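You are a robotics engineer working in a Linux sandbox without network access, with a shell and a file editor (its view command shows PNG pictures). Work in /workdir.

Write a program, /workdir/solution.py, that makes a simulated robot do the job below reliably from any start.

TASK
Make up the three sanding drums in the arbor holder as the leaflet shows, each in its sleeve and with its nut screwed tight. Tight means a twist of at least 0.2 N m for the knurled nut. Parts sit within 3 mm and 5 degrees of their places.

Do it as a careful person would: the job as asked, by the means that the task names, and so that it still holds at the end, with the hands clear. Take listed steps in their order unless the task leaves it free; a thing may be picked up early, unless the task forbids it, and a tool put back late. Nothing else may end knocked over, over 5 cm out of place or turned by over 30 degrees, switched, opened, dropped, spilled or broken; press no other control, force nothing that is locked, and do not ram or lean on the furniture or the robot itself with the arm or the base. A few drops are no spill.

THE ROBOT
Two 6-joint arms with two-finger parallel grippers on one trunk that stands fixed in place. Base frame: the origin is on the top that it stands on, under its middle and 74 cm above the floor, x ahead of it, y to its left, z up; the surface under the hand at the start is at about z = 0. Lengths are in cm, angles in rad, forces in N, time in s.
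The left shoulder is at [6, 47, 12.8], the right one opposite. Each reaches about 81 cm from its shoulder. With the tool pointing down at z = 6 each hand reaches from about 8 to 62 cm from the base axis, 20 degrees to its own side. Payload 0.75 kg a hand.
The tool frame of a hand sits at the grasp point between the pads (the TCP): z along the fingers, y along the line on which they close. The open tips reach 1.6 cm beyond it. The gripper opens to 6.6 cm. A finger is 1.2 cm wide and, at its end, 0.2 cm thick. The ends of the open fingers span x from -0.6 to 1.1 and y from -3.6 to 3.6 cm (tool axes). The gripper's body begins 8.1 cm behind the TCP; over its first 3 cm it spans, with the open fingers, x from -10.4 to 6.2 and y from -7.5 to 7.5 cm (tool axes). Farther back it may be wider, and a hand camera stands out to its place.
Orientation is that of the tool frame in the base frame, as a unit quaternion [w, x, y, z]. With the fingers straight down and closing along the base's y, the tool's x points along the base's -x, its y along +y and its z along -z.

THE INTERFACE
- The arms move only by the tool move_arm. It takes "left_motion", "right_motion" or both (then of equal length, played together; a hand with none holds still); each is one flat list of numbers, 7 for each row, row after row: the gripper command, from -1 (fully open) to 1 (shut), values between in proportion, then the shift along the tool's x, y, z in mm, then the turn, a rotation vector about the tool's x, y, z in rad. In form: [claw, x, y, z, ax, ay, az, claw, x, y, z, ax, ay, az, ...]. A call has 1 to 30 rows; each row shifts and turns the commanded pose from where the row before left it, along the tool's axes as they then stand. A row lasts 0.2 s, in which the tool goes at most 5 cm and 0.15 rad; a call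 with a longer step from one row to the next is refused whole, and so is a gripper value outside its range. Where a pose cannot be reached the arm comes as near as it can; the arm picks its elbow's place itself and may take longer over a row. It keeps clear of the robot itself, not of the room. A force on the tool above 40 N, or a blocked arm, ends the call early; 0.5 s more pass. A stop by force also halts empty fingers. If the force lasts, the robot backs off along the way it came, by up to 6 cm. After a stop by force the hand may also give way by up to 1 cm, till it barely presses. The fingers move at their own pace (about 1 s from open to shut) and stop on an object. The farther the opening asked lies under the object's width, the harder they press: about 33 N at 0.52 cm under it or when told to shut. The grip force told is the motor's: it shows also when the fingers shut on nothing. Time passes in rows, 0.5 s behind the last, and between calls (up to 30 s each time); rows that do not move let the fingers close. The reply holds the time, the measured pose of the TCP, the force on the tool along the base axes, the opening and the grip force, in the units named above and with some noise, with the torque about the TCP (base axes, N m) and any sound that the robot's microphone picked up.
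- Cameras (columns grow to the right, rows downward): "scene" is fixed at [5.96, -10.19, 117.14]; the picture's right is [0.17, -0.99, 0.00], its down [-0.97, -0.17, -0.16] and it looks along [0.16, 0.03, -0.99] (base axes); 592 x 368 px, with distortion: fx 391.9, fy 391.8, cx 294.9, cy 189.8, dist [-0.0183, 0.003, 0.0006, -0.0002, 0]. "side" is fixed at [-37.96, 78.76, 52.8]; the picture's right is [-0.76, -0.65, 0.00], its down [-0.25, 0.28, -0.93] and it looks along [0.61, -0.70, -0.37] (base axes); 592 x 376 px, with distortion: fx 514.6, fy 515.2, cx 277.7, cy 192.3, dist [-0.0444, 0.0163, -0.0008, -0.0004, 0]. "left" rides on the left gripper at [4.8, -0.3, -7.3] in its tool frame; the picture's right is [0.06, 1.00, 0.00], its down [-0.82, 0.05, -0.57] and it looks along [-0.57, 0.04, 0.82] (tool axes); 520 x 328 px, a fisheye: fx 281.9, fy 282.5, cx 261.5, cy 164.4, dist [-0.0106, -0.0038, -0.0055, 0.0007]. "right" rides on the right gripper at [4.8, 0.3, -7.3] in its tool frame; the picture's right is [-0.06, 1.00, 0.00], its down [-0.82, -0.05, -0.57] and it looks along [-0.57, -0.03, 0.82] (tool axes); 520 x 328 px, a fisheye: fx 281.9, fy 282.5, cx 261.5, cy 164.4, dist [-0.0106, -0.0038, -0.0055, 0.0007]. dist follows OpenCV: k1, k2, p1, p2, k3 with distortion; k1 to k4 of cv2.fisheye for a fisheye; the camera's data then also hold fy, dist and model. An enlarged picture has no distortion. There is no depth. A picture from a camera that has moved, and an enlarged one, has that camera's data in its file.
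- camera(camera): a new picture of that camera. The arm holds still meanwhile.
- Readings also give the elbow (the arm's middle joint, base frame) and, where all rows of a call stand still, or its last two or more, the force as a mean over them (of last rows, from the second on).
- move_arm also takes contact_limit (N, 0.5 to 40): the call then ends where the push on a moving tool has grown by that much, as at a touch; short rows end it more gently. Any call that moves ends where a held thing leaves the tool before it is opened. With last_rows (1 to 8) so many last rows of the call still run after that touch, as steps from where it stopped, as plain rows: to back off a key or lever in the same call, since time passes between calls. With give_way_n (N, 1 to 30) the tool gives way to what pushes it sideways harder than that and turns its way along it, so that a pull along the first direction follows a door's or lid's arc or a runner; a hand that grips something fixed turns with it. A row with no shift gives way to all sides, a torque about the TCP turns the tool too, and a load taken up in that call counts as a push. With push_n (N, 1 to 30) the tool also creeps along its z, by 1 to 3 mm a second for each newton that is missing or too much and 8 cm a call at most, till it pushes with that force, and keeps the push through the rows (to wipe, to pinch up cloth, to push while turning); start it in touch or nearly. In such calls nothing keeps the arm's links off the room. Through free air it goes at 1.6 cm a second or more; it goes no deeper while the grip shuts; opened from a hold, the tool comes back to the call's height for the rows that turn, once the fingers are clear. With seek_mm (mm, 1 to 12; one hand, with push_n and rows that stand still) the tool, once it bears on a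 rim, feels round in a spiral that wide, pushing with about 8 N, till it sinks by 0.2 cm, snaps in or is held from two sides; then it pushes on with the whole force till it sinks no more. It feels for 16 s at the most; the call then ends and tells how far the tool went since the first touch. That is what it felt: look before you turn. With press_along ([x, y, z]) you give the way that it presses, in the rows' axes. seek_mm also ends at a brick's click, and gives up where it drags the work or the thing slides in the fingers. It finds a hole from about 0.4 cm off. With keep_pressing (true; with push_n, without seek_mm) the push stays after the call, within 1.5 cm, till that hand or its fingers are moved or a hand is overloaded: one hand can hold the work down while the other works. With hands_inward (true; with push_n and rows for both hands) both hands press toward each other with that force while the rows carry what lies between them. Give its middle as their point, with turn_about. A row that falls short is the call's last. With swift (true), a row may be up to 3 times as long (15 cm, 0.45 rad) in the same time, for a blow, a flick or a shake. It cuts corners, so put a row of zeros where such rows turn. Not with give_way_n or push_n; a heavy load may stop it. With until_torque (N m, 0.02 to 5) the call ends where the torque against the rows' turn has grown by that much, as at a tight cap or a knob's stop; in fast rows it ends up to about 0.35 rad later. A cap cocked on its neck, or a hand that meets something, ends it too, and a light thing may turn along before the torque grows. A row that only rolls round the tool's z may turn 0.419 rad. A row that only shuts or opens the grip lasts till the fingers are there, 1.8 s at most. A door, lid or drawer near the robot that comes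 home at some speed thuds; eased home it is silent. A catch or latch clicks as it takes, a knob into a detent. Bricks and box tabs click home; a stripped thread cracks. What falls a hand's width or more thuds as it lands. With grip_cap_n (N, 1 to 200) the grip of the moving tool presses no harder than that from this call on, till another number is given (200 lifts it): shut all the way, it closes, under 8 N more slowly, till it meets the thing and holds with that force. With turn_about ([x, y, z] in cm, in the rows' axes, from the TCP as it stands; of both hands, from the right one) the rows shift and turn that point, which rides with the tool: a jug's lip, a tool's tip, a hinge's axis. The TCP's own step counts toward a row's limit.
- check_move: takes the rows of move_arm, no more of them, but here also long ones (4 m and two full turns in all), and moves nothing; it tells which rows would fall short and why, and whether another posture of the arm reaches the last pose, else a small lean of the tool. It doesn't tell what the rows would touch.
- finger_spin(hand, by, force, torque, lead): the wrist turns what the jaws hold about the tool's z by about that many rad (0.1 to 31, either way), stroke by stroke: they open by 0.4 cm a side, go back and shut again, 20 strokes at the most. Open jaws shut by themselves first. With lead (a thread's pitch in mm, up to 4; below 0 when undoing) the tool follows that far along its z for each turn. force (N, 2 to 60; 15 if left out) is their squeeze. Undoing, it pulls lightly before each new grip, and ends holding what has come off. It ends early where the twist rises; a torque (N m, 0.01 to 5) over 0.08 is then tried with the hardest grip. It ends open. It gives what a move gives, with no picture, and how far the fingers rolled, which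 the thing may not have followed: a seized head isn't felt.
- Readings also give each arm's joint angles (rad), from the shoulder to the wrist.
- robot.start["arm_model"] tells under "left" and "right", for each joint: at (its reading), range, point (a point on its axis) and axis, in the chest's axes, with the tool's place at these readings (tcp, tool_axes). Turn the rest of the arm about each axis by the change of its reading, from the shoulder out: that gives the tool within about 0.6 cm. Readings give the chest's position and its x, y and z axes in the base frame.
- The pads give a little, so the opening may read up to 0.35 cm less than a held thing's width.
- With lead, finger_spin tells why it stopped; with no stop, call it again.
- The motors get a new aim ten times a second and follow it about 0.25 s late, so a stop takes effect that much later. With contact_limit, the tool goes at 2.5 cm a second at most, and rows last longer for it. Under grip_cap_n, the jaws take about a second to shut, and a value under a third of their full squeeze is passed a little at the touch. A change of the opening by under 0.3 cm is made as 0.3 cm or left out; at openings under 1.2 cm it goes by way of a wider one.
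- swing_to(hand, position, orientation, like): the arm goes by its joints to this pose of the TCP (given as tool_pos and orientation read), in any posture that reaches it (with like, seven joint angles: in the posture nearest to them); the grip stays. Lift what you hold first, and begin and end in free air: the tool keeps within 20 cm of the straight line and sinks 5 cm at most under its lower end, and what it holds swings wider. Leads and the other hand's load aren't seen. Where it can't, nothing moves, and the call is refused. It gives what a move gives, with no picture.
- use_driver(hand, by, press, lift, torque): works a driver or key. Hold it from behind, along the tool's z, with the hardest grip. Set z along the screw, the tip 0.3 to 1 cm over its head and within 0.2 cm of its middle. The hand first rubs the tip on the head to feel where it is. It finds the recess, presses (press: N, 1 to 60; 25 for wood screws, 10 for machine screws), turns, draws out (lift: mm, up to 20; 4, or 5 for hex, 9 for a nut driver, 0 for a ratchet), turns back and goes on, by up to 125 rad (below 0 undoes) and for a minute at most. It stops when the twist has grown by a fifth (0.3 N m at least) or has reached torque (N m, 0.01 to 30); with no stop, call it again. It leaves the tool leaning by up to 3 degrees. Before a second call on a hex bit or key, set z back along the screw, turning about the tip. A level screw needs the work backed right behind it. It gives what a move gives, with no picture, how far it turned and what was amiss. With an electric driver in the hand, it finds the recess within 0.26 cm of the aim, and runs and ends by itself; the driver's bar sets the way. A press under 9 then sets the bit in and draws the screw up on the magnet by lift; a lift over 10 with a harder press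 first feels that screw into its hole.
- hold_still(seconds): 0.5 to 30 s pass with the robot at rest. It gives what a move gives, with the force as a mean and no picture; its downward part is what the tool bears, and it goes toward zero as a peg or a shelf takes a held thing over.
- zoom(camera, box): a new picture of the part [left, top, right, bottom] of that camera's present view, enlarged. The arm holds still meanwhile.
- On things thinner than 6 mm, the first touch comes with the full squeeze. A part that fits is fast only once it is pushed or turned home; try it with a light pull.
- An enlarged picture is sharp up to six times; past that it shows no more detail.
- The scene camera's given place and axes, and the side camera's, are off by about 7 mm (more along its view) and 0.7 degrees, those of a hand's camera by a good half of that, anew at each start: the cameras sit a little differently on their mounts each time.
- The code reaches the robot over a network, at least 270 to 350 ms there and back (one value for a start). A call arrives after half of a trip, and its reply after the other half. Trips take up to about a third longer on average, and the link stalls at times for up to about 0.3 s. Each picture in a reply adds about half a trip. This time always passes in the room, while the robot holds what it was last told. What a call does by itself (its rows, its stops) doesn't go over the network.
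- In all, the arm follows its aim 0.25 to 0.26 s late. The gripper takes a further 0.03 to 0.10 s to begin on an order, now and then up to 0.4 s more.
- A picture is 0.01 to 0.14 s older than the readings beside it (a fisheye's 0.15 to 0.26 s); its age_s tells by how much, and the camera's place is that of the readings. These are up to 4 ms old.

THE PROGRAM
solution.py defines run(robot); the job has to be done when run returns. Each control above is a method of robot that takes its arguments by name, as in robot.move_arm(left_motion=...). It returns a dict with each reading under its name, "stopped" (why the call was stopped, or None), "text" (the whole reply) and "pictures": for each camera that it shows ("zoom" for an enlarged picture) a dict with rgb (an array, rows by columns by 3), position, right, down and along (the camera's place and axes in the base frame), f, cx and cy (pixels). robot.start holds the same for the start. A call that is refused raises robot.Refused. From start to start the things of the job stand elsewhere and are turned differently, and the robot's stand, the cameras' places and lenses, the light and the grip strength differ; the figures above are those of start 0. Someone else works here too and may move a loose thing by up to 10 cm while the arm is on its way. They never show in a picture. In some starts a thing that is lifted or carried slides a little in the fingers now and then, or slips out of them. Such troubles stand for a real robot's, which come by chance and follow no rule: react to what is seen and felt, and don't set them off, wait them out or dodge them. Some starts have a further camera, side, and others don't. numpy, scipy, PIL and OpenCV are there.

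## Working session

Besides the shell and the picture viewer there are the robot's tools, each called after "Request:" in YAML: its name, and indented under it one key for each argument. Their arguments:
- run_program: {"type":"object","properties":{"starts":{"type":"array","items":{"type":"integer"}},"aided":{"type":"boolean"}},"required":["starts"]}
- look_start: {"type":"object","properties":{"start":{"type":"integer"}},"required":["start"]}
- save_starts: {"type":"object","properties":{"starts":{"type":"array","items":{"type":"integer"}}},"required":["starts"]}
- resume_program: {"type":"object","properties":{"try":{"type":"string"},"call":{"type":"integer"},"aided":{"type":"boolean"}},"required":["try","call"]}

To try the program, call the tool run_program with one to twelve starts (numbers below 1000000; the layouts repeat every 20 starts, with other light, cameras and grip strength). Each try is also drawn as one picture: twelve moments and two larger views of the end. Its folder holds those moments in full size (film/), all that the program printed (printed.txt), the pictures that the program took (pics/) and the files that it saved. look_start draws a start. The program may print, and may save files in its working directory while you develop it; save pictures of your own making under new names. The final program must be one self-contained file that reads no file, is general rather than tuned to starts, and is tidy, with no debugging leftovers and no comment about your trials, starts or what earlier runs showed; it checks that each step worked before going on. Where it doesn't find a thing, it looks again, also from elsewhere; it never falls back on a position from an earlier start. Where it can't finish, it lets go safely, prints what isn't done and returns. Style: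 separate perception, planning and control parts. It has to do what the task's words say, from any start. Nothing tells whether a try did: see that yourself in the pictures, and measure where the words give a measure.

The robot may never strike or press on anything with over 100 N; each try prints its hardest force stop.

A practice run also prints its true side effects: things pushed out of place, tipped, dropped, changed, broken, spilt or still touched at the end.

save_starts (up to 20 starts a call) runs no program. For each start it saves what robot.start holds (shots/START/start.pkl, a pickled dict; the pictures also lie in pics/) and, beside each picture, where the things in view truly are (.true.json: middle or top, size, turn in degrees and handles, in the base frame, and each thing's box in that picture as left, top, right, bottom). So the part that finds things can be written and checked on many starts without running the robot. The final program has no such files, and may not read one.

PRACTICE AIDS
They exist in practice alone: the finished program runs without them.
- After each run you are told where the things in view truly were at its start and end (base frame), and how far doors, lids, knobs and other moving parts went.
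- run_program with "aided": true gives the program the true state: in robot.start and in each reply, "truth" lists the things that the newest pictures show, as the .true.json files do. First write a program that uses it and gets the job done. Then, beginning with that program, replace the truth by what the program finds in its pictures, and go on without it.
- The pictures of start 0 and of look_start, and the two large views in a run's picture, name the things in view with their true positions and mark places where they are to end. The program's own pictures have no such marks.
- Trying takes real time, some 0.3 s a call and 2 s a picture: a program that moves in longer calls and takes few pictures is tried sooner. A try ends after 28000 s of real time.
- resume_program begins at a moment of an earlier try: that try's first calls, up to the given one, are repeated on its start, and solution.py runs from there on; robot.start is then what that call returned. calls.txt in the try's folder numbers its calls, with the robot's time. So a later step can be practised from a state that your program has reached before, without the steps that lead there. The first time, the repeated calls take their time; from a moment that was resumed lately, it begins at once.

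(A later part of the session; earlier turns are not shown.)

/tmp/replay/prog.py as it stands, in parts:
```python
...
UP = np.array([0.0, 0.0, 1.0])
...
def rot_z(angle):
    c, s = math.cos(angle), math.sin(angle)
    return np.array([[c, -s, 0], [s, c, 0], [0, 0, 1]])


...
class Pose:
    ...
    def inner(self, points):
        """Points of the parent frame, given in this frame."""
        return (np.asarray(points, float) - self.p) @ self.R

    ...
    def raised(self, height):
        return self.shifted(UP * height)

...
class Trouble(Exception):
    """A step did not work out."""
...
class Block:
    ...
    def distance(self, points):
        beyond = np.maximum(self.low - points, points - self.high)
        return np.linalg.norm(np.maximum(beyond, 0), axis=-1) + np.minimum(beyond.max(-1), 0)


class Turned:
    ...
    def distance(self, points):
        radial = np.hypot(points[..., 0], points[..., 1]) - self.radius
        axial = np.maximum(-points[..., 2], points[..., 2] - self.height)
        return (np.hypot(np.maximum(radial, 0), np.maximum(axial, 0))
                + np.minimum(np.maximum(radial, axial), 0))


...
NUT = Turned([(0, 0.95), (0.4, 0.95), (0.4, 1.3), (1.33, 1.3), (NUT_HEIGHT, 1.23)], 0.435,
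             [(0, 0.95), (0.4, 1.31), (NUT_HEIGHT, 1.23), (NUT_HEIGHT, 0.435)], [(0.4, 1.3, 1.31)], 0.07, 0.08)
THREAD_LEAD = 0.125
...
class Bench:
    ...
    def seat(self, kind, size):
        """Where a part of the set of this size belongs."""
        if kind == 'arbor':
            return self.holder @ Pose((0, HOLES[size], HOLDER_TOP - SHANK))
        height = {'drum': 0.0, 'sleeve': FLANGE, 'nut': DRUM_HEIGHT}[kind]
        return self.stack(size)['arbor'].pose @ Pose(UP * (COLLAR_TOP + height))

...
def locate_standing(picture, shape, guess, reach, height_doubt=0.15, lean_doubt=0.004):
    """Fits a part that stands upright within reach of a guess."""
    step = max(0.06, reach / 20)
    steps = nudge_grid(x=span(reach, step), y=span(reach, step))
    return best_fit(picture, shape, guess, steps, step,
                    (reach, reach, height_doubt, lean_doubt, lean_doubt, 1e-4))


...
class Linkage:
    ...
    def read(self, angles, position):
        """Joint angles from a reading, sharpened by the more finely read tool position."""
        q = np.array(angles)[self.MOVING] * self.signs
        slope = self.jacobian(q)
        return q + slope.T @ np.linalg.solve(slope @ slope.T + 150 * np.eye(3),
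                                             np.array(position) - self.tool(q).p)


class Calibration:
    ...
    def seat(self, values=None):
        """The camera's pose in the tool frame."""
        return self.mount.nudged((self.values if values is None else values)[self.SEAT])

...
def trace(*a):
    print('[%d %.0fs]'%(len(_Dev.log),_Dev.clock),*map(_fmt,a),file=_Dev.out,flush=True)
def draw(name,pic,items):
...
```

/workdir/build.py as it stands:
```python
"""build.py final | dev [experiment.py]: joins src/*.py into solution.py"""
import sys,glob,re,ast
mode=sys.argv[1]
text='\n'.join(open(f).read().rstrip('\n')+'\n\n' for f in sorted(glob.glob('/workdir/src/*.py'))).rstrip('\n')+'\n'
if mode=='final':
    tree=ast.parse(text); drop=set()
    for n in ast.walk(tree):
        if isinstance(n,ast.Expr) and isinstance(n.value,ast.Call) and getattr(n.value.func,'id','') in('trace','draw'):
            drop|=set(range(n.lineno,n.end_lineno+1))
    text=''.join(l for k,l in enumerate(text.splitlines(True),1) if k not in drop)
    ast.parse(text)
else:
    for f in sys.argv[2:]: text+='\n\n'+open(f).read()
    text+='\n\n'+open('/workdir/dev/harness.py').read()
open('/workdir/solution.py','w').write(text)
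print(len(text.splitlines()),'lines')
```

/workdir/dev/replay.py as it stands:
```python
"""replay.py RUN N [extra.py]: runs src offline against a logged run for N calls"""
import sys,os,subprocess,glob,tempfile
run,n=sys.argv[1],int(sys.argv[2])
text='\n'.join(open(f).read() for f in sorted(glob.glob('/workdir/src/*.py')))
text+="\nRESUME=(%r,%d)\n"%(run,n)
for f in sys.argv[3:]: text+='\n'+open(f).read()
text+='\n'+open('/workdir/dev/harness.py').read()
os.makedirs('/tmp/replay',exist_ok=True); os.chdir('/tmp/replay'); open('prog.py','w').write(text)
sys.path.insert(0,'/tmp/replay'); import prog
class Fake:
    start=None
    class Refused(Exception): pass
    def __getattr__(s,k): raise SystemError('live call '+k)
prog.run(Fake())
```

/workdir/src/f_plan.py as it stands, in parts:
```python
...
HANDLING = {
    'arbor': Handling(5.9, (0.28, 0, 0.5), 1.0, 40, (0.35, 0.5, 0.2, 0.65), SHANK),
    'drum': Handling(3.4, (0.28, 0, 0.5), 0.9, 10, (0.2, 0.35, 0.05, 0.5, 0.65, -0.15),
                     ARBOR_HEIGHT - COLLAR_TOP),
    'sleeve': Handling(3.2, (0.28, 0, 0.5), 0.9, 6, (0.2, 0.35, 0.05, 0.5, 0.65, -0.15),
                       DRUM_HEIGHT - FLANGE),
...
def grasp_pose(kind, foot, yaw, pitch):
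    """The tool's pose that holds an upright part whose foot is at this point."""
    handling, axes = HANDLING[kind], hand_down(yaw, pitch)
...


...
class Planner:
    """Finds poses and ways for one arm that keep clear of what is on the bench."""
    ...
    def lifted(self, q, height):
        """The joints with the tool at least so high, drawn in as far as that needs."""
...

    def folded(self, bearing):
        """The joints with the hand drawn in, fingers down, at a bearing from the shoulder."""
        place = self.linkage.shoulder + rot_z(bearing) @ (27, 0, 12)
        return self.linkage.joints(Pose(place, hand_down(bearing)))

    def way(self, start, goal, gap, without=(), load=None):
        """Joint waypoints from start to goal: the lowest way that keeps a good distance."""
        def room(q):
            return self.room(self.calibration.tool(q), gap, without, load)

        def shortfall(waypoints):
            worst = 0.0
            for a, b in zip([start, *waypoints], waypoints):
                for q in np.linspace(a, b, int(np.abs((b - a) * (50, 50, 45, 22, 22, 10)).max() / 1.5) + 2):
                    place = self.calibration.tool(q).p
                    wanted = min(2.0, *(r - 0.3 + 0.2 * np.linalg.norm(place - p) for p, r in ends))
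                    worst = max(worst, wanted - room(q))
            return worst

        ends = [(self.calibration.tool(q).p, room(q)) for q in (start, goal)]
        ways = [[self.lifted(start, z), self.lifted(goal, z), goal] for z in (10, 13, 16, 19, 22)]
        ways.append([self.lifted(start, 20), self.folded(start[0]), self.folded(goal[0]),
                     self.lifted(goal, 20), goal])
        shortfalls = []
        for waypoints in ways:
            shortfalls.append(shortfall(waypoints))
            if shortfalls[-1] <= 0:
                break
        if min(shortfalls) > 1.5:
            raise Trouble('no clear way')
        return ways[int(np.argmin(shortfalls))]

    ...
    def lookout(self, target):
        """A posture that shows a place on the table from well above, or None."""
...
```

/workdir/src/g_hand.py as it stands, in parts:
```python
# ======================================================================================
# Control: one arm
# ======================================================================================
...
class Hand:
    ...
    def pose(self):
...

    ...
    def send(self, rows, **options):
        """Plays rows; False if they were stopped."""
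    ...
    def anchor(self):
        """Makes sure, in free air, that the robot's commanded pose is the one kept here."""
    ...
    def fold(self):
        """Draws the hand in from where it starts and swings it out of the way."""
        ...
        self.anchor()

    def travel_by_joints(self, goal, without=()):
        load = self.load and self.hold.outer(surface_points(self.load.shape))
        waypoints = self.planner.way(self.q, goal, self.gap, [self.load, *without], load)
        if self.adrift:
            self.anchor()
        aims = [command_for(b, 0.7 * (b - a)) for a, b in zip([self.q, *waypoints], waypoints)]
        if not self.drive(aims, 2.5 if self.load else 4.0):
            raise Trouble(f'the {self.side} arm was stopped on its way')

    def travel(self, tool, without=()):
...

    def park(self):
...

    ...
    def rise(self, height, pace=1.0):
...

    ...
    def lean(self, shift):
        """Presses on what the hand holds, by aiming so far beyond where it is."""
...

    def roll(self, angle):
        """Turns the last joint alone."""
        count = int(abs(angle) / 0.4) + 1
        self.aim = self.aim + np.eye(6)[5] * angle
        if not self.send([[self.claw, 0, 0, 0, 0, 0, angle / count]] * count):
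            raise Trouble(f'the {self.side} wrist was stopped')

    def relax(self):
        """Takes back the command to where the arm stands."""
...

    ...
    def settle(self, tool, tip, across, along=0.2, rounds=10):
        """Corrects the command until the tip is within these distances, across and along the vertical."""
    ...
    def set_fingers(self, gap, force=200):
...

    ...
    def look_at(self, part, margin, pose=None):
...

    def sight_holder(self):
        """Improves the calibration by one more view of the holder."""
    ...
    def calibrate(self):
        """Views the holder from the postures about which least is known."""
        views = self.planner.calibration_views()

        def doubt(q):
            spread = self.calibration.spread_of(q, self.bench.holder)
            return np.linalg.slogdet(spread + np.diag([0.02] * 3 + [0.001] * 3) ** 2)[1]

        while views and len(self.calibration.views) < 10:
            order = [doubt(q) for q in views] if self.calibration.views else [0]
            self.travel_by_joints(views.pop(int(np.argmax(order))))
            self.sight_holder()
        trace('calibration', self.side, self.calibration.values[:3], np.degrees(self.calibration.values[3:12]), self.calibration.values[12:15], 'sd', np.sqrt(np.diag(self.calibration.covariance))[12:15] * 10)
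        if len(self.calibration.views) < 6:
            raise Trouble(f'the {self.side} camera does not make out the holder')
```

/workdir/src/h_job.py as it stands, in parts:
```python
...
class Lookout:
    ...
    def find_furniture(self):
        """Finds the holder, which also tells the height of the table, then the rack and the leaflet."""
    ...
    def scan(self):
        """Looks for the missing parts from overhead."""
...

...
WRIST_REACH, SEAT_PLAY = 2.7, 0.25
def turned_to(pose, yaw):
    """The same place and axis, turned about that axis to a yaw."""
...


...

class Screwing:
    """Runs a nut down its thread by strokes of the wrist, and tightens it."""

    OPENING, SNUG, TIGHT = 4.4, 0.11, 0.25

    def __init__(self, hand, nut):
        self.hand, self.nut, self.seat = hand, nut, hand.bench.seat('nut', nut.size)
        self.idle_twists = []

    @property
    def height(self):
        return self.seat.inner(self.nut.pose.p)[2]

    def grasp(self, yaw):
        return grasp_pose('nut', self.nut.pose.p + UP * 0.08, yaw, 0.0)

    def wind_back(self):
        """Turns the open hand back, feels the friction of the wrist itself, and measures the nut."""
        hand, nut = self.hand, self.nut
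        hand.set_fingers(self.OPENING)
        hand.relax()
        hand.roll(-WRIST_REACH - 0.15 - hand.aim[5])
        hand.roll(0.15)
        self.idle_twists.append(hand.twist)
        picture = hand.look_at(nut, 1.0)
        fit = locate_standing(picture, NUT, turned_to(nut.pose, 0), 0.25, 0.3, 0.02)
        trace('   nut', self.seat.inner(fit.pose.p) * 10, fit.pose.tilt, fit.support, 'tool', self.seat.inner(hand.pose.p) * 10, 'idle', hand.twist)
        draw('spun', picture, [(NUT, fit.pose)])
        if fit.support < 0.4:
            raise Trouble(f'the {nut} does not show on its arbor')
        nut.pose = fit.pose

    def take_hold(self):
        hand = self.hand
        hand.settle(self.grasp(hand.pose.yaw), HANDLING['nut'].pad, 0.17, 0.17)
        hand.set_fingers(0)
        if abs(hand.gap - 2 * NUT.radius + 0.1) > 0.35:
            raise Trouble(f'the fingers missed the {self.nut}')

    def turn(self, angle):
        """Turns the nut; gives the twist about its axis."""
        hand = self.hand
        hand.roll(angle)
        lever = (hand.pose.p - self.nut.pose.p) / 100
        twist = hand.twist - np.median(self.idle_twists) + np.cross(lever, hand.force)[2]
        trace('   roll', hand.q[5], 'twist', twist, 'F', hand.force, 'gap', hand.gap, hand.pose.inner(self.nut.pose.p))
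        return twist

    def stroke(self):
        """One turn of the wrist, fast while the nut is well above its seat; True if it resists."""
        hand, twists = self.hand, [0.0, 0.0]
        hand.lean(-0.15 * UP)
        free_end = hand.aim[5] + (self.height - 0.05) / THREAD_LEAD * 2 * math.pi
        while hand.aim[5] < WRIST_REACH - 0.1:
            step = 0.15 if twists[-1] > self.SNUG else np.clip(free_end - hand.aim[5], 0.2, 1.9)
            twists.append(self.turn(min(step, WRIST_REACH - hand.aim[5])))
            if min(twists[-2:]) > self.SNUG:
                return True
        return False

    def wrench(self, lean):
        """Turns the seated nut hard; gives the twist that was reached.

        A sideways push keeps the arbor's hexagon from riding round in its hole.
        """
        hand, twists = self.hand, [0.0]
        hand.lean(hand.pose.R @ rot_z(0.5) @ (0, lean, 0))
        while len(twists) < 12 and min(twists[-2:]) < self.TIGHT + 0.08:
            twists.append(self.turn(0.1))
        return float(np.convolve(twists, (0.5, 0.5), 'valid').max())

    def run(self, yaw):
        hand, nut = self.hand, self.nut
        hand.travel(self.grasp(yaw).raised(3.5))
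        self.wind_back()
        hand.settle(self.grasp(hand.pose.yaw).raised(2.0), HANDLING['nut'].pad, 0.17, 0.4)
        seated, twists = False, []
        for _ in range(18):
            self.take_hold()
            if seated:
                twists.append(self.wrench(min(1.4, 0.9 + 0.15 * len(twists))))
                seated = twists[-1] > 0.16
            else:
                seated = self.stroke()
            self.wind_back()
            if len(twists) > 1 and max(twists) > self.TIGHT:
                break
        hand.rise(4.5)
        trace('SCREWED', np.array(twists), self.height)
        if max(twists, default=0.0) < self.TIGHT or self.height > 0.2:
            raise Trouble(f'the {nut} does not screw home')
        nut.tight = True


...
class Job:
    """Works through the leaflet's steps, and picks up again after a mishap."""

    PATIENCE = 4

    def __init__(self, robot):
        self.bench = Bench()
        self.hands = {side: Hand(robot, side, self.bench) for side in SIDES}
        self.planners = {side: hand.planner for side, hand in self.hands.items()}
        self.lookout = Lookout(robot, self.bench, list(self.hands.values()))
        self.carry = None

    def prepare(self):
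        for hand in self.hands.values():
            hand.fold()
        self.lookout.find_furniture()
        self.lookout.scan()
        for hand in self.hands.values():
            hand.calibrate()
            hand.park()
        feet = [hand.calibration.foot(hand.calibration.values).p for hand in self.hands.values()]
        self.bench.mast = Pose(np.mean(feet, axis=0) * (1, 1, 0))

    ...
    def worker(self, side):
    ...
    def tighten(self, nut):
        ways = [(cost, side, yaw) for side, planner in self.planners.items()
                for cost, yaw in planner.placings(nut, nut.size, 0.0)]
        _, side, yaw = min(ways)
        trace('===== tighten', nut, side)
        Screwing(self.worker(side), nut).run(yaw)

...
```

```bash
cd /workdir && cp -r src src_old2 && python3 - <<'EOF'
import re
p='src/h_job.py'; s=open(p).read()
a=s.index('class Screwing:'); b=s.index('# ======================================================================================\n# Control: the job')
s=s[:a]+'''class Screwing:
    """Runs a nut down its thread by strokes of the wrist, and tightens it."""

    OPENING, SNUG, ENOUGH, AMPLE = 4.4, 0.11, 0.22, 0.25

    def __init__(self, hand, nut, yaw):
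        self.hand, self.nut, self.yaw = hand, nut, yaw
        self.seat, self.pad = hand.bench.seat('nut', nut.size), HANDLING['nut'].pad
        self.idle_twists, self.heights = [], []

    def grasp(self, yaw):
        return grasp_pose('nut', self.nut.pose.p + UP * 0.08, yaw, 0.0)

    def measure(self):
        """Finds the nut anew; gives its height over its seat."""
        hand, nut = self.hand, self.nut
        picture = hand.look_at(nut, 1.0)
        fit = locate_standing(picture, NUT, turned_to(nut.pose, 0), 0.25, 0.3, 0.02)
        trace('   nut', self.seat.inner(fit.pose.p) * 10, fit.pose.tilt, fit.support, 'tool', self.seat.inner(hand.pose.p) * 10, 'idle', hand.twist)
        draw('spun', picture, [(NUT, fit.pose)])
        if fit.support < 0.4:
            raise Trouble(f'the {nut} does not show on its arbor')
        nut.pose = fit.pose
        return self.seat.inner(nut.pose.p)[2]

    def wind_back(self):
        """Turns the open hand back, and feels the friction of the wrist itself."""
        hand = self.hand
        hand.roll(-WRIST_REACH - 0.15 - hand.aim[5])
        hand.roll(0.15)
        self.idle_twists.append(hand.twist)

    def come_down(self):
        hand = self.hand
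        hand.travel(self.grasp(self.yaw).raised(3.5))
        hand.set_fingers(self.OPENING)
        self.wind_back()
        self.measure()
        hand.settle(self.grasp(hand.pose.yaw).raised(2.0), self.pad, 0.17, 0.4)

    def take_hold(self):
        hand = self.hand
        hand.settle(self.grasp(hand.pose.yaw), self.pad, 0.17, 0.17)
        self.heights.append(self.measure())
        hand.set_fingers(0)
        if abs(hand.gap - 2 * NUT.radius + 0.1) > 0.35:
            raise Trouble(f'the fingers missed the {self.nut}')

    def let_go(self):
        """Opens the fingers and turns back; a hand that has slid aside goes up first."""
        hand = self.hand
        slid = self.sliding()
        hand.set_fingers(self.OPENING)
        hand.relax()
        if slid:
            hand.rise(3.5)
            self.come_down()
        else:
            self.wind_back()

    def sliding(self):
        return self.hand.stopped or abs(self.hand.pose.inner(self.nut.pose.p)[0] - self.pad[0]) > 0.55

    def turn(self, angle):
        """Turns the nut; gives the twist about its axis."""
        hand = self.hand
        hand.roll(angle)
        lever = (hand.pose.p - self.nut.pose.p) / 100
        twist = hand.twist - np.median(self.idle_twists) + np.cross(lever, hand.force)[2]
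        trace('   roll', hand.q[5], 'twist', twist, 'F', hand.force, 'gap', hand.gap, hand.pose.inner(self.nut.pose.p))
        return 0.0 if hand.stopped else twist

    def stroke(self):
        """One turn of the wrist, fast while the nut sinks and is well above its seat; True if it resists."""
        hand, twists = self.hand, [0.0, 0.0]
        hand.lean(-0.15 * UP)
        sinking = len(self.heights) < 3 or self.heights[-1] < self.heights[-2] - 0.04
        free_end = hand.aim[5] + sinking * (self.heights[-1] - 0.05) / THREAD_LEAD * 2 * math.pi
        while hand.aim[5] < WRIST_REACH - 0.1 and not self.sliding():
            step = 0.15 if twists[-1] > self.SNUG else np.clip(free_end - hand.aim[5], 0.2, 1.9)
            twists.append(self.turn(min(step, WRIST_REACH - hand.aim[5])))
            if min(twists[-2:]) > self.SNUG:
                return True
        return False

    def wrench(self):
        """Turns the seated nut hard; gives the twist that was reached.

        A sideways push keeps the arbor's hexagon from riding round in its hole.
        """
        hand, twists = self.hand, [0.0, 0.0]
        hand.lean(hand.pose.R @ rot_z(0.3) @ (0, 1.1, 0))
        while len(twists) < 11 and min(twists[-2:]) < 0.33 and not self.sliding():
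            twists.append(self.turn(0.1))
        return float(np.convolve(twists, (0.5, 0.5), 'valid').max())

    def run(self):
        """Screws until the twist was ample twice, or enough in two of many tries."""
        self.come_down()
        seated, twists = False, [0.0, 0.0]
        for _ in range(22):
            self.take_hold()
            if seated:
                twist = self.wrench()
                twists = sorted([*twists, twist])
                seated = twists[-1] > self.ENOUGH or twist > 0.16
            else:
                seated = self.stroke()
            if twists[-2] > (self.ENOUGH if len(twists) > 7 else self.AMPLE):
                break
            self.let_go()
        self.hand.set_fingers(self.OPENING)
        self.hand.relax()
        self.hand.rise(4.5)
        trace('SCREWED', np.array(twists[2:]), np.array(self.heights[-3:]))
        if twists[-2] < self.ENOUGH or np.median(self.heights[-3:]) > 0.3:
            raise Trouble(f'the {self.nut} does not screw home')
        self.nut.tight = True


'''+s[b:]
s=s.replace("Screwing(self.worker(side), nut).run(yaw)","Screwing(self.worker(side), nut, yaw).run()")
s=s.replace("PATIENCE = 4","PATIENCE = 10")
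s=s.replace('''    def prepare(self):
        for hand in self.hands.values():
            hand.fold()
        self.lookout.find_furniture()
        self.lookout.scan()
        for hand in self.hands.values():
            hand.calibrate()
            hand.park()
''','''    def prepare(self):
        for hand in self.hands.values():
            hand.fold()
        self.lookout.find_furniture()
        self.lookout.scan()
        for hand in self.hands.values():
            hand.calibrate()
            hand.park()
''')
open(p,'w').write(s)

p='src/g_hand.py'; s=open(p).read()
s=s.replace('''        if not self.send([[self.claw, 0, 0, 0, 0, 0, angle / count]] * count):
            raise Trouble(f'the {self.side} wrist was stopped')
''','''        self.send([[self.claw, 0, 0, 0, 0, 0, angle / count]] * count)
''')
s=s.replace('''            self.travel_by_joints(views.pop(int(np.argmax(order))))
            self.sight_holder()
''','''            view = views.pop(int(np.argmax(order)))
            if self.planner.way(self.q, view, self.gap):
                self.travel_by_joints(view)
                self.sight_holder()
''')
s=s.replace('''        if self.adrift:
            self.anchor()
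        aims =''','''        if waypoints is None:
            raise Trouble(f'no clear way for the {self.side} arm')
        if self.adrift:
            self.anchor()
        aims =''')
open(p,'w').write(s)

p='src/f_plan.py'; s=open(p).read()
s=s.replace('''    def folded(self, bearing):
        """The joints with the hand drawn in, fingers down, at a bearing from the shoulder."""
        place = self.linkage.shoulder + rot_z(bearing) @ (27, 0, 12)''','''    def folded(self, bearing, reach=27):
        """The joints with the hand high and drawn in, fingers down, at a bearing from the shoulder."""
        place = self.linkage.shoulder + rot_z(bearing) @ (reach, 0, 12)''')
s=s.replace('''        ways.append([self.lifted(start, 20), self.folded(start[0]), self.folded(goal[0]),
                     self.lifted(goal, 20), goal])
''','''        detours = [[self.folded(start[0]), self.folded(goal[0])]]
        detours += [[self.folded((start[0] + goal[0]) / 2 + turn, reach)]
                    for turn in (0, 0.3, -0.3, 0.6, -0.6) for reach in (27, 36, 45)]
        ways += [[self.lifted(start, 20), *detour, self.lifted(goal, 20), goal] for detour in detours]
''')
s=s.replace('''        if min(shortfalls) > 1.5:
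            raise Trouble('no clear way')
        return ways[int(np.argmin(shortfalls))]''','''        return ways[int(np.argmin(shortfalls))] if min(shortfalls) < 1.5 else None''')
s=s.replace('''"""Joint waypoints from start to goal: the lowest way that keeps a good distance."""''','''"""Joint waypoints from start to goal: the lowest way that keeps a good distance, or None."""''')
open(p,'w').write(s)
EOF
cat > /tmp/x.py <<'EOF'
_way=Planner.way
def way(self,start,goal,gap,without=(),load=None):
    import time; t=time.time(); w=_way(self,start,goal,gap,without,load); print(len(w),round(time.time()-t,2),end='; '); return w
Planner.way=way
EOF
python3 dev/replay.py 026_start5 52 /tmp/x.py | cut -c1-600; python3 build.py dev; cat sum.sh
```

```text
3 0.03; 3 0.03; 3 0.02; 3 0.02; 3 0.02; 3 0.02; 4 0.33; 4 0.33; 5 0.24; 5 0.23; 3 0.04; 3 0.04; 3 0.02; 3 0.02; 3 0.05; 3 0.04; 3 0.03; 3 0.03; 3 0.02; 3 0.02; 3 0.03; 3 0.03; 3 0.03; 3 0.03; 3 0.03; 3 0.02; 3 0.02; 4 0.42; 4 0.41; SystemError('live call '+k)
                          ^^^^^^^^^^^^^^^^^^^^^^^^^^^^^^^^^
SystemError: live call move_arm

2038 lines
#!/bin/bash
# sum.sh RUN: short summary of each start of a run
for d in /workdir/runs/$1_start*; do echo "== $(basename $d)"; sed 's/  */ /g; s/\[ /[/g; s/ \]/]/g' $d/out.txt | grep "TROUBLE\|MISSED\|SCREWED\|STOPPED\|END\|Error\|REFUSED" | cut -c1-${2:-130} | head -${3:-12}; done
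```

Request:
run_program:
  starts: [15,16,17,18,19,5,40,41,42,43,44,46]
  aided: true

```text
start 15: the program ran to its end; ended at 1604 s after 1025 calls; force stops 0; side effects: none; picture: runs/028_start15/film.png
truly, at the start (base frame, cm): arbor middle [15.5, 12.0, 5.0], turned -90.0 degrees; small rubber drum middle [35.7, 5.2, 2.7], turned -135.0 degrees; small sanding sleeve middle [17.7, -29.7, 2.5], turned 32.0 degrees; arbor middle [15.5, 6.5, 5.0], turned -73.0 degrees; medium rubber drum middle [8.8, 13.7, 2.7], turned 68.0 degrees; medium sanding sleeve middle [6.4, -18.9, 2.5], turned 76.0 degrees; arbor middle [15.5, 1.0, 5.0], turned -56.0 degrees; large rubber drum middle [9.6, 29.9, 2.7], turned 96.0 degrees; large sanding sleeve middle [34.9, -33.9, 2.5], turned -112.0 degrees; knurled nut middle [39.3, -20.1, 0.7], turned -76.0 degrees; knurled nut middle [7.1, -5.3, 0.7], turned 34.0 degrees; knurled nut middle [39.5, -7.5, 0.7], turned -51.0 degrees; leaflet middle [53.2, -3.6, 13.3], turned -88.0 degrees
truly, at the end (base frame, cm): arbor middle [27.6, 3.5, 5.4], turned -88.0 degrees; small rubber drum middle [27.5, 3.5, 6.1], turned -101.0 degrees; small sanding sleeve middle [27.5, 3.5, 6.2], turned 47.0 degrees; arbor middle [27.6, -6.0, 5.4], turned -90.0 degrees; medium rubber drum middle [27.6, -6.0, 6.1], turned 78.0 degrees; medium sanding sleeve middle [27.6, -6.1, 6.2], turned 47.0 degrees; arbor middle [27.6, -15.5, 5.4], turned -91.0 degrees; large rubber drum middle [27.6, -15.5, 6.1], turned 39.0 degrees; large sanding sleeve middle [27.6, -15.5, 6.2], turned -81.0 degrees; knurled nut middle [27.6, 3.5, 9.5], turned -111.0 degrees; knurled nut middle [27.6, -6.0, 9.5], turned 46.0 degrees; knurled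 nut middle [27.6, -15.5, 9.5], turned -140.0 degrees; locker door middle [22.0, -96.2, 3.7], turned -93.0 degrees
The three sanding drums are made up.

start 16: the program ran to its end; ended at 212 s after 107 calls; force stops 0; side effects: drum arbor2 is still touched; picture: runs/028_start16/film.png
truly, at the start (base frame, cm): arbor middle [20.5, 17.0, 5.0], turned -90.0 degrees; small rubber drum middle [31.0, 35.6, 2.7], turned 80.0 degrees; small sanding sleeve middle [23.0, -39.1, 2.5], turned -33.0 degrees; arbor middle [20.5, 11.5, 5.0], turned -73.0 degrees; medium rubber drum middle [38.3, 25.0, 2.7], turned 23.0 degrees; medium sanding sleeve middle [21.2, -30.5, 2.5], turned -110.0 degrees; arbor middle [20.5, 6.0, 5.0], turned -56.0 degrees; large rubber drum middle [16.0, 27.4, 2.7], turned 128.0 degrees; large sanding sleeve middle [10.2, -29.8, 2.5], turned 110.0 degrees; knurled nut middle [37.6, -20.1, 0.7], turned -82.0 degrees; knurled nut middle [33.7, -33.6, 0.7], turned -167.0 degrees; knurled nut middle [2.9, -18.9, 0.7], turned -101.0 degrees; leaflet middle [59.9, -1.8, 13.3], turned -95.0 degrees
truly, at the end (base frame, cm): arbor middle [20.5, 17.0, 5.0], turned -90.0 degrees; small rubber drum middle [31.0, 35.6, 2.7], turned 80.0 degrees; small sanding sleeve middle [23.0, -39.1, 2.5], turned -33.0 degrees; arbor middle [20.5, 11.5, 5.0], turned -73.0 degrees; medium rubber drum middle [38.3, 25.0, 2.7], turned 23.0 degrees; medium sanding sleeve middle [21.2, -30.5, 2.5], turned -110.0 degrees; arbor middle [29.1, -60.7, 23.8], turned -144.0 degrees; large rubber drum middle [16.0, 27.4, 2.7], turned 128.0 degrees; large sanding sleeve middle [10.2, -29.8, 2.5], turned 110.0 degrees; knurled nut middle [37.6,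 -20.1, 0.7], turned -82.0 degrees; knurled nut middle [33.7, -33.6, 0.7], turned -167.0 degrees; knurled nut middle [2.9, -18.9, 0.7], turned -101.0 degrees; locker door middle [27.0, -91.2, 3.7], turned -93.0 degrees; locker door middle [8.0, -91.2, 3.7], turned -88.0 degrees
Stopped: still holding.
Not done: the small arbor is not fitted, the medium arbor is not fitted, the large arbor is not fitted, the small drum is not fitted, the medium drum is not fitted, the large drum is not fitted, the small sleeve is not fitted, the medium sleeve is not fitted, the large sleeve is not fitted, the small nut is not fitted, the medium nut is not fitted, the large nut is not fitted

start 17: the program ran to its end; ended at 3166 s after 2055 calls; force stops 0; side effects: none; picture: runs/028_start17/film.png
truly, at the start (base frame, cm): arbor middle [25.5, 12.0, 5.0], turned -90.0 degrees; small rubber drum middle [42.2, 20.2, 2.7], turned 102.0 degrees; small sanding sleeve middle [25.4, -26.6, 2.5], turned 1.0 degrees; arbor middle [25.5, 6.5, 5.0], turned -73.0 degrees; medium rubber drum middle [19.6, 22.7, 2.7], turned 103.0 degrees; medium sanding sleeve middle [32.1, -47.0, 2.5], turned 43.0 degrees; arbor middle [25.5, 1.0, 5.0], turned -56.0 degrees; large rubber drum middle [27.5, -15.0, 2.7], turned -94.0 degrees; large sanding sleeve middle [48.4, -8.9, 2.5], turned 109.0 degrees; knurled nut middle [15.6, -3.5, 0.7], turned 84.0 degrees; knurled nut middle [21.1, -5.6, 0.7], turned -91.0 degrees; knurled nut middle [36.0, -36.4, 0.7], turned -23.0 degrees; leaflet middle [64.6, -2.3, 13.3], turned -91.0 degrees
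truly, at the end (base frame, cm): arbor middle [37.6, 3.5, 5.4], turned -91.0 degrees; small rubber drum middle [37.6, 3.6, 6.1], turned 76.0 degrees; small sanding sleeve middle [37.6, 3.5, 6.2], turned 9.0 degrees; arbor middle [37.6, -6.0, 5.4], turned 149.0 degrees; medium rubber drum middle [37.6, -6.0, 6.1], turned -29.0 degrees; medium sanding sleeve middle [37.6, -6.1, 6.2], turned -82.0 degrees; arbor middle [37.6, -15.5, 5.4], turned -90.0 degrees; large rubber drum middle [37.5, -15.5, 6.1], turned -105.0 degrees; large sanding sleeve middle [37.5, -15.6, 6.2], turned 126.0 degrees; knurled nut middle [37.6, -6.0, 9.5], turned -78.0 degrees; knurled nut middle [37.6, 3.5, 9.5], turned -75.0 degrees; knurled nut middle [37.6, -15.5, 9.5], turned -4.0 degrees; locker door middle [32.0, -96.2, 3.7], turned -93.0 degrees; locker door middle [13.0, -96.2, 3.7], turned -88.0 degrees
The three sanding drums are made up.

start 18: the program ran to its end; ended at 1768 s after 1133 calls; force stops 0; side effects: none; picture: runs/028_start18/film.png
truly, at the start (base frame, cm): arbor middle [25.5, 22.0, 5.0], turned -90.0 degrees; small rubber drum middle [23.5, 41.4, 2.7], turned -178.0 degrees; small sanding sleeve middle [49.5, -28.6, 2.5], turned 66.0 degrees; arbor middle [25.5, 16.5, 5.0], turned -73.0 degrees; medium rubber drum middle [48.6, 10.4, 2.7], turned 79.0 degrees; medium sanding sleeve middle [41.5, -22.0, 2.5], turned -101.0 degrees; arbor middle [25.5, 11.0, 5.0], turned -56.0 degrees; large rubber drum middle [17.7, 35.0, 2.7], turned -2.0 degrees; large sanding sleeve middle [21.6, -13.6, 2.5], turned 31.0 degrees; knurled nut middle [26.7, -36.3, 0.7], turned -58.0 degrees; knurled nut middle [51.3, -3.5, 0.7], turned 118.0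 degrees; knurled nut middle [19.5, -20.9, 0.7], turned -160.0 degrees; leaflet middle [65.1, 4.7, 13.3], turned -91.0 degrees
truly, at the end (base frame, cm): arbor middle [37.6, -5.5, 5.4], turned -93.0 degrees; small rubber drum middle [37.6, 13.5, 6.1], turned -177.0 degrees; small sanding sleeve middle [37.6, 13.5, 6.2], turned 137.0 degrees; arbor middle [37.6, 13.5, 5.4], turned -91.0 degrees; medium rubber drum middle [37.6, 4.0, 6.1], turned 64.0 degrees; medium sanding sleeve middle [37.6, 4.0, 6.2], turned -81.0 degrees; arbor middle [37.6, 4.0, 5.4], turned -30.0 degrees; large rubber drum middle [37.6, -5.5, 6.1], turned -169.0 degrees; large sanding sleeve middle [37.6, -5.5, 6.2], turned 11.0 degrees; knurled nut middle [37.6, -5.5, 9.5], turned -42.0 degrees; knurled nut middle [37.6, 13.5, 9.5], turned 87.0 degrees; knurled nut middle [37.6, 4.0, 9.5], turned -179.0 degrees; locker door middle [32.0, -86.2, 3.7], turned -93.0 degrees; locker door middle [13.0, -86.2, 3.7], turned -88.0 degrees
The three sanding drums are made up.

start 19: the program ran to its end; ended at 519 s after 311 calls; force stops 0; side effects: drum sleeve0 is still touched; picture: runs/028_start19/film.png
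truly, at the start (base frame, cm): arbor middle [25.5, 22.0, 5.0], turned -90.0 degrees; small rubber drum middle [22.2, 36.3, 2.7], turned 158.0 degrees; small sanding sleeve middle [32.3, -16.9, 2.5], turned -45.0 degrees; arbor middle [25.5, 16.5, 5.0], turned -73.0 degrees; medium rubber drum middle [43.0, 24.7, 2.7], turned -8.0 degrees; medium sanding sleeve middle [15.5, -20.9, 2.5], turned 113.0 degrees; arbor middle [25.5, 11.0, 5.0], turned -56.0 degrees; large rubber drum middle [38.8, 47.5, 2.7], turned 139.0 degrees; large sanding sleeve middle [44.3, -3.0, 2.5], turned 180.0 degrees; knurled nut middle [30.8, -35.1, 0.7], turned -82.0 degrees; knurled nut middle [25.4, -4.4, 0.7], turned -80.0 degrees; knurled nut middle [40.6, -24.1, 0.7], turned -127.0 degrees; leaflet middle [60.7, 4.4, 13.3], turned -96.0 degrees
truly, at the end (base frame, cm): arbor middle [37.6, -5.5, 5.4], turned -90.0 degrees; small rubber drum middle [37.6, 13.6, 6.2], turned 152.0 degrees; small sanding sleeve middle [29.0, 61.0, 25.3], turned 45.0 degrees; arbor middle [37.6, 13.5, 5.4], turned -90.0 degrees; medium rubber drum middle [37.6, 4.0, 6.2], turned -31.0 degrees; medium sanding sleeve middle [15.5, -20.9, 2.5], turned 113.0 degrees; arbor middle [37.6, 4.0, 5.4], turned -30.0 degrees; large rubber drum middle [37.6, -5.4, 6.2], turned 78.0 degrees; large sanding sleeve middle [44.3, -3.0, 2.5], turned 180.0 degrees; knurled nut middle [30.8, -35.1, 0.7], turned -82.0 degrees; knurled nut middle [25.4, -4.4, 0.7], turned -80.0 degrees; knurled nut middle [40.6, -24.1, 0.7], turned -127.0 degrees; locker door middle [32.0, -86.2, 3.7], turned -93.0 degrees; locker door middle [13.0, -86.2, 3.7], turned -88.0 degrees
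Stopped: still holding.
Not done: the small sleeve is not fitted, the medium sleeve is not fitted, the large sleeve is not fitted, the small nut is not fitted, the medium nut is not fitted, the large nut is not fitted

start 5: the program ran to its end; ended at 1569 s after 1010 calls; force stops 0; side effects: none; picture: runs/028_start5/film.png
truly, at the start (base frame, cm): arbor middle [10.5, 22.0, 5.0], turned -90.0 degrees; small rubber drum middle [9.9, 30.8, 2.7], turned -27.0 degrees; small sanding sleeve middle [33.1, -4.3, 2.5], turned 14.0 degrees; arbor middle [10.5, 16.5, 5.0], turned -73.0 degrees; medium rubber drum middle [30.4, 25.0, 2.7], turned -165.0 degrees; medium sanding sleeve middle [7.2, -8.3, 2.5], turned -84.0 degrees; arbor middle [10.5, 11.0, 5.0], turned -56.0 degrees; large rubber drum middle [34.9, 12.6, 2.7], turned -67.0 degrees; large sanding sleeve middle [11.6, 0.8, 2.5], turned 143.0 degrees; knurled nut middle [16.4, 27.5, 0.7], turned -37.0 degrees; knurled nut middle [27.5, -14.5, 0.7], turned -32.0 degrees; knurled nut middle [25.3, -23.8, 0.7], turned 42.0 degrees
truly, at the end (base frame, cm): arbor middle [22.6, 13.5, 5.4], turned -91.0 degrees; small rubber drum middle [22.5, 13.5, 6.2], turned -83.0 degrees; small sanding sleeve middle [22.5, 13.5, 6.2], turned 29.0 degrees; arbor middle [22.6, 4.0, 5.4], turned 146.0 degrees; medium rubber drum middle [22.6, 4.0, 6.1], turned -19.0 degrees; medium sanding sleeve middle [22.6, 4.0, 6.2], turned -163.0 degrees; arbor middle [22.6, -5.5, 5.4], turned -96.0 degrees; large rubber drum middle [22.6, -5.5, 6.1], turned -98.0 degrees; large sanding sleeve middle [22.7, -5.5, 6.2], turned 81.0 degrees; knurled nut middle [22.6, 13.5, 9.5], turned -43.0 degrees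; knurled nut middle [22.6, 4.0, 9.5], turned 128.0 degrees; knurled nut middle [22.6, -5.5, 9.5], turned 44.0 degrees; locker door middle [17.0, -86.2, 3.7], turned -93.0 degrees; stile middle [33.0, -95.9, 0.9], turned 1.0 degrees
The three sanding drums are made up.

start 40: the program ran to its end; ended at 1638 s after 1024 calls; force stops 0; side effects: none; picture: runs/028_start40/film.png
truly, at the start (base frame, cm): arbor middle [10.5, 12.0, 5.0], turned -90.0 degrees; small rubber drum middle [25.3, 27.2, 2.7], turned 121.0 degrees; small sanding sleeve middle [31.2, -18.9, 2.5], turned 125.0 degrees; arbor middle [10.5, 6.5, 5.0], turned -73.0 degrees; medium rubber drum middle [31.8, 15.5, 2.7], turned -100.0 degrees; medium sanding sleeve middle [25.6, -42.7, 2.5], turned -9.0 degrees; arbor middle [10.5, 1.0, 5.0], turned -56.0 degrees; large rubber drum middle [32.5, 2.4, 2.7], turned 78.0 degrees; large sanding sleeve middle [0.7, -31.4, 2.5], turned 122.0 degrees; knurled nut middle [3.7, 14.9, 0.7], turned -139.0 degrees; knurled nut middle [36.1, -12.2, 0.7], turned 58.0 degrees; knurled nut middle [19.0, -26.4, 0.7], turned 21.0 degrees; leaflet middle [50.5, -1.2, 13.3], turned -92.0 degrees
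truly, at the end (base frame, cm): arbor middle [22.6, 3.5, 5.4], turned -91.0 degrees; small rubber drum middle [22.6, 3.5, 6.1], turned 94.0 degrees; small sanding sleeve middle [22.5, 3.5, 6.2], turned 76.0 degrees; arbor middle [22.6, -6.0, 5.4], turned -30.0 degrees; medium rubber drum middle [22.6, -6.0, 6.2], turned -124.0 degrees; medium sanding sleeve middle [22.6, -6.1, 6.2], turned 53.0 degrees; arbor middle [22.6, -15.5, 5.4], turned -92.0 degrees; large rubber drum middle [22.6, -15.6, 6.1], turned 54.0 degrees; large sanding sleeve middle [22.5, -15.6, 6.2], turned -69.0 degrees; knurled nut middle [22.6, -15.5, 9.5], turned -164.0 degrees; knurled nut middle [22.6, -6.0, 9.5], turned -5.0 degrees; knurled nut middle [22.6, 3.5, 9.5], turned 48.0 degrees; locker door middle [17.0, -96.2, 3.7], turned -93.0 degrees
The three sanding drums are made up.

start 41: the program ran to its end; ended at 1254 s after 853 calls; force stops 0; side effects: none; picture: runs/028_start41/film.png
truly, at the start (base frame, cm): arbor middle [25.5, 17.0, 5.0], turned -90.0 degrees; small rubber drum middle [55.0, 28.5, 2.7], turned -80.0 degrees; small sanding sleeve middle [11.8, -21.3, 2.5], turned 37.0 degrees; arbor middle [25.5, 11.5, 5.0], turned -73.0 degrees; medium rubber drum middle [40.4, 26.4, 2.7], turned 144.0 degrees; medium sanding sleeve middle [51.0, -4.7, 2.5], turned -12.0 degrees; arbor middle [25.5, 6.0, 5.0], turned -56.0 degrees; large rubber drum middle [11.5, 10.8, 2.7], turned 90.0 degrees; large sanding sleeve middle [24.3, -7.1, 2.5], turned -40.0 degrees; knurled nut middle [34.1, 25.0, 0.7], turned 107.0 degrees; knurled nut middle [32.0, -18.9, 0.7], turned -166.0 degrees; knurled nut middle [25.9, -24.4, 0.7], turned 162.0 degrees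; leaflet middle [65.9, -0.8, 13.3], turned -91.0 degrees
truly, at the end (base frame, cm): arbor middle [37.6, 8.5, 5.4], turned -90.0 degrees; small rubber drum middle [37.6, 8.4, 6.2], turned -109.0 degrees; small sanding sleeve middle [37.6, 8.4, 6.2], turned 26.0 degrees; arbor middle [37.6, -1.0, 5.4], turned -30.0 degrees; medium rubber drum middle [37.6, -1.0, 6.1], turned 122.0 degrees; medium sanding sleeve middle [37.6, -0.9, 6.2], turned 7.0 degrees; arbor middle [37.6, -10.5, 5.4], turned -89.0 degrees; large rubber drum middle [37.5, -10.5, 6.2], turned 57.0 degrees; large sanding sleeve middle [37.6, -10.5, 6.2], turned -55.0 degrees; knurled nut middle [34.1, 25.0, 0.7], turned 107.0 degrees; knurled nut middle [32.0, -18.9, 0.7], turned -166.0 degrees; knurled nut middle [37.6, -1.0, 9.5], turned 162.0 degrees; locker door middle [32.0, -91.2, 3.7], turned -93.0 degrees; locker door middle [13.0, -91.2, 3.7], turned -88.0 degrees
Stopped: a pose is beyond the right arm.
Not done: the small nut is not fitted, the large nut is not fitted, the medium nut is not tight

start 42: the program ran to its end; ended at 278 s after 153 calls; force stops 0; side effects: none; picture: runs/028_start42/film.png
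truly, at the start (base frame, cm): arbor middle [15.5, 12.0, 5.0], turned -90.0 degrees; small rubber drum middle [33.3, 13.5, 2.7], turned -2.0 degrees; small sanding sleeve middle [24.6, -29.0, 2.5], turned -120.0 degrees; arbor middle [15.5, 6.5, 5.0], turned -73.0 degrees; medium rubber drum middle [9.7, -7.7, 2.7], turned 91.0 degrees; medium sanding sleeve middle [2.4, -24.4, 2.5], turned -137.0 degrees; arbor middle [15.5, 1.0, 5.0], turned -56.0 degrees; large rubber drum middle [29.0, 20.5, 2.7], turned -39.0 degrees; large sanding sleeve middle [37.7, -17.5, 2.5], turned -156.0 degrees; knurled nut middle [40.8, -3.8, 0.7], turned -115.0 degrees; knurled nut middle [33.0, -24.8, 0.7], turned -144.0 degrees; knurled nut middle [19.4, -7.6, 0.7], turned 42.0 degrees; leaflet middle [54.5, -10.5, 13.3], turned -90.0 degrees
truly, at the end (base frame, cm): arbor middle [15.4, 11.9, 5.0], turned -77.0 degrees; small rubber drum middle [33.3, 13.5, 2.7], turned -2.0 degrees; small sanding sleeve middle [24.6, -29.0, 2.5], turned -120.0 degrees; arbor middle [15.5, 6.5, 5.0], turned -73.0 degrees; medium rubber drum middle [9.7, -7.7, 2.7], turned 91.0 degrees; medium sanding sleeve middle [2.4, -24.4, 2.5], turned -137.0 degrees; arbor middle [27.6, -15.5, 5.4], turned -90.0 degrees; large rubber drum middle [29.0, 20.5, 2.7], turned -39.0 degrees; large sanding sleeve middle [37.7, -17.5, 2.5], turned -156.0 degrees; knurled nut middle [40.8, -3.8, 0.7], turned -115.0 degrees; knurled nut middle [33.0, -24.8, 0.7], turned -144.0 degrees; knurled nut middle [19.4, -7.6, 0.7], turned 42.0 degrees; locker door middle [22.0, -96.2, 3.7], turned -93.0 degrees
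Stopped: the arbor is nowhere to be seen.
Not done: the small arbor is not fitted, the medium arbor is not fitted, the small drum is not fitted, the medium drum is not fitted, the large drum is not fitted, the small sleeve is not fitted, the medium sleeve is not fitted, the large sleeve is not fitted, the small nut is not fitted, the medium nut is not fitted, the large nut is not fitted

start 43: the program ran to its end; ended at 1885 s after 1234 calls; force stops 0; side effects: none; picture: runs/028_start43/film.png
truly, at the start (base frame, cm): arbor middle [10.5, 12.0, 5.0], turned -90.0 degrees; small rubber drum middle [34.8, 13.9, 2.7], turned -172.0 degrees; small sanding sleeve middle [30.7, -11.4, 2.5], turned -8.0 degrees; arbor middle [10.5, 6.5, 5.0], turned -73.0 degrees; medium rubber drum middle [32.8, -0.4, 2.7], turned 108.0 degrees; medium sanding sleeve middle [7.8, -20.2, 2.5], turned -4.0 degrees; arbor middle [10.5, 1.0, 5.0], turned -56.0 degrees; large rubber drum middle [22.1, 22.8, 2.7], turned -167.0 degrees; large sanding sleeve middle [22.1, -28.5, 2.5], turned -10.0 degrees; knurled nut middle [26.0, 15.5, 0.7], turned -146.0 degrees; knurled nut middle [9.1, -8.7, 0.7], turned 54.0 degrees; knurled nut middle [33.5, -22.9, 0.7], turned 95.0 degrees; leaflet middle [49.7, -5.7, 13.3], turned -95.0 degrees
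truly, at the end (base frame, cm): arbor middle [22.6, 3.5, 5.4], turned -150.0 degrees; small rubber drum middle [22.6, 3.5, 6.1], turned 106.0 degrees; small sanding sleeve middle [22.5, 3.5, 6.2], turned -173.0 degrees; arbor middle [22.6, -6.0, 5.4], turned -35.0 degrees; medium rubber drum middle [22.6, -6.0, 6.1], turned 85.0 degrees; medium sanding sleeve middle [22.6, -6.0, 6.2], turned -38.0 degrees; arbor middle [22.6, -15.5, 5.4], turned -91.0 degrees; large rubber drum middle [22.6, -15.5, 6.2], turned 136.0 degrees; large sanding sleeve middle [22.6, -15.5, 6.2], turned 1.0 degrees; knurled nut middle [22.6, 3.5, 9.5], turned 131.0 degrees; knurled nut middle [22.6, -15.5, 9.5], turned 29.0 degrees; knurled nut middle [22.6, -6.0, 9.5], turned 70.0 degrees; locker door middle [17.0, -96.2, 3.7], turned -93.0 degrees
The three sanding drums are made up.

start 44: the program ran to its end; ended at 1792 s after 1214 calls; force stops 0; side effects: none; picture: runs/028_start44/film.png
truly, at the start (base frame, cm): arbor middle [25.5, 22.0, 5.0], turned -90.0 degrees; small rubber drum middle [23.8, 36.7, 2.7], turned -50.0 degrees; small sanding sleeve middle [48.9, -4.1, 2.5], turned -2.0 degrees; arbor middle [25.5, 16.5, 5.0], turned -73.0 degrees; medium rubber drum middle [46.7, 4.2, 2.7], turned -170.0 degrees; medium sanding sleeve middle [44.2, -25.9, 2.5], turned -111.0 degrees; arbor middle [25.5, 11.0, 5.0], turned -56.0 degrees; large rubber drum middle [38.7, 33.3, 2.7], turned 20.0 degrees; large sanding sleeve middle [35.6, -27.7, 2.5], turned 173.0 degrees; knurled nut middle [29.2, -27.7, 0.7], turned -163.0 degrees; knurled nut middle [23.1, 3.3, 0.7], turned 97.0 degrees; knurled nut middle [18.7, -13.0, 0.7], turned -55.0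 degrees; leaflet middle [64.1, 3.0, 13.3], turned -92.0 degrees
truly, at the end (base frame, cm): arbor middle [37.6, 13.5, 5.4], turned -155.0 degrees; small rubber drum middle [37.6, 13.5, 6.1], turned -81.0 degrees; small sanding sleeve middle [37.6, 13.5, 6.2], turned 27.0 degrees; arbor middle [37.6, 4.0, 5.4], turned -31.0 degrees; medium rubber drum middle [37.6, 4.0, 6.1], turned -136.0 degrees; medium sanding sleeve middle [37.5, 4.0, 6.2], turned -87.0 degrees; arbor middle [37.6, -5.5, 5.4], turned -90.0 degrees; large rubber drum middle [37.6, -5.5, 6.1], turned -22.0 degrees; large sanding sleeve middle [37.5, -5.5, 6.2], turned 177.0 degrees; knurled nut middle [37.6, 13.5, 9.5], turned -151.0 degrees; knurled nut middle [37.6, 4.0, 9.5], turned 104.0 degrees; knurled nut middle [37.6, -5.5, 9.5], turned -80.0 degrees; locker door middle [32.0, -86.2, 3.7], turned -93.0 degrees; locker door middle [13.0, -86.2, 3.7], turned -88.0 degrees
The three sanding drums are made up.

start 46: the program ran to its end; ended at 613 s after 347 calls; force stops 0; side effects: drum sleeve0 is still touched; picture: runs/028_start46/film.png
truly, at the start (base frame, cm): arbor middle [15.5, 22.0, 5.0], turned -90.0 degrees; small rubber drum middle [33.8, 24.9, 2.7], turned -153.0 degrees; small sanding sleeve middle [6.1, 7.3, 2.5], turned -178.0 degrees; arbor middle [15.5, 16.5, 5.0], turned -73.0 degrees; medium rubber drum middle [33.0, 35.0, 2.7], turned -95.0 degrees; medium sanding sleeve middle [35.2, 0.4, 2.5], turned 33.0 degrees; arbor middle [15.5, 11.0, 5.0], turned -56.0 degrees; large rubber drum middle [23.6, 26.2, 2.7], turned 89.0 degrees; large sanding sleeve middle [12.6, -27.0, 2.5], turned 71.0 degrees; knurled nut middle [31.2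, -18.9, 0.7], turned -60.0 degrees; knurled nut middle [17.9, 1.4, 0.7], turned 103.0 degrees; knurled nut middle [27.0, -28.0, 0.7], turned 19.0 degrees; leaflet middle [51.8, 2.1, 13.3], turned -89.0 degrees
truly, at the end (base frame, cm): arbor middle [27.6, 13.5, 5.4], turned -90.0 degrees; small rubber drum middle [27.6, 13.5, 6.2], turned 130.0 degrees; small sanding sleeve middle [28.8, 60.4, 23.0], turned -77.0 degrees; arbor middle [27.6, -5.5, 5.4], turned -90.0 degrees; medium rubber drum middle [27.6, 4.0, 6.2], turned -133.0 degrees; medium sanding sleeve middle [35.2, 0.4, 2.5], turned 33.0 degrees; arbor middle [27.6, 4.0, 5.4], turned -90.0 degrees; large rubber drum middle [27.6, -5.5, 6.2], turned 70.0 degrees; large sanding sleeve middle [12.6, -27.0, 2.5], turned 71.0 degrees; knurled nut middle [31.2, -18.9, 0.7], turned -60.0 degrees; knurled nut middle [17.9, 1.4, 0.7], turned 103.0 degrees; knurled nut middle [27.0, -28.0, 0.7], turned 19.0 degrees; locker door middle [22.0, -86.2, 3.7], turned -93.0 degrees; locker door middle [3.0, -86.2, 3.7], turned -88.0 degrees; stile middle [38.0, -95.9, 0.9], turned 2.0 degrees
Stopped: still holding.
Not done: the small sleeve is not fitted, the medium sleeve is not fitted, the large sleeve is not fitted, the small nut is not fitted, the medium nut is not fitted, the large nut is not fitted
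```

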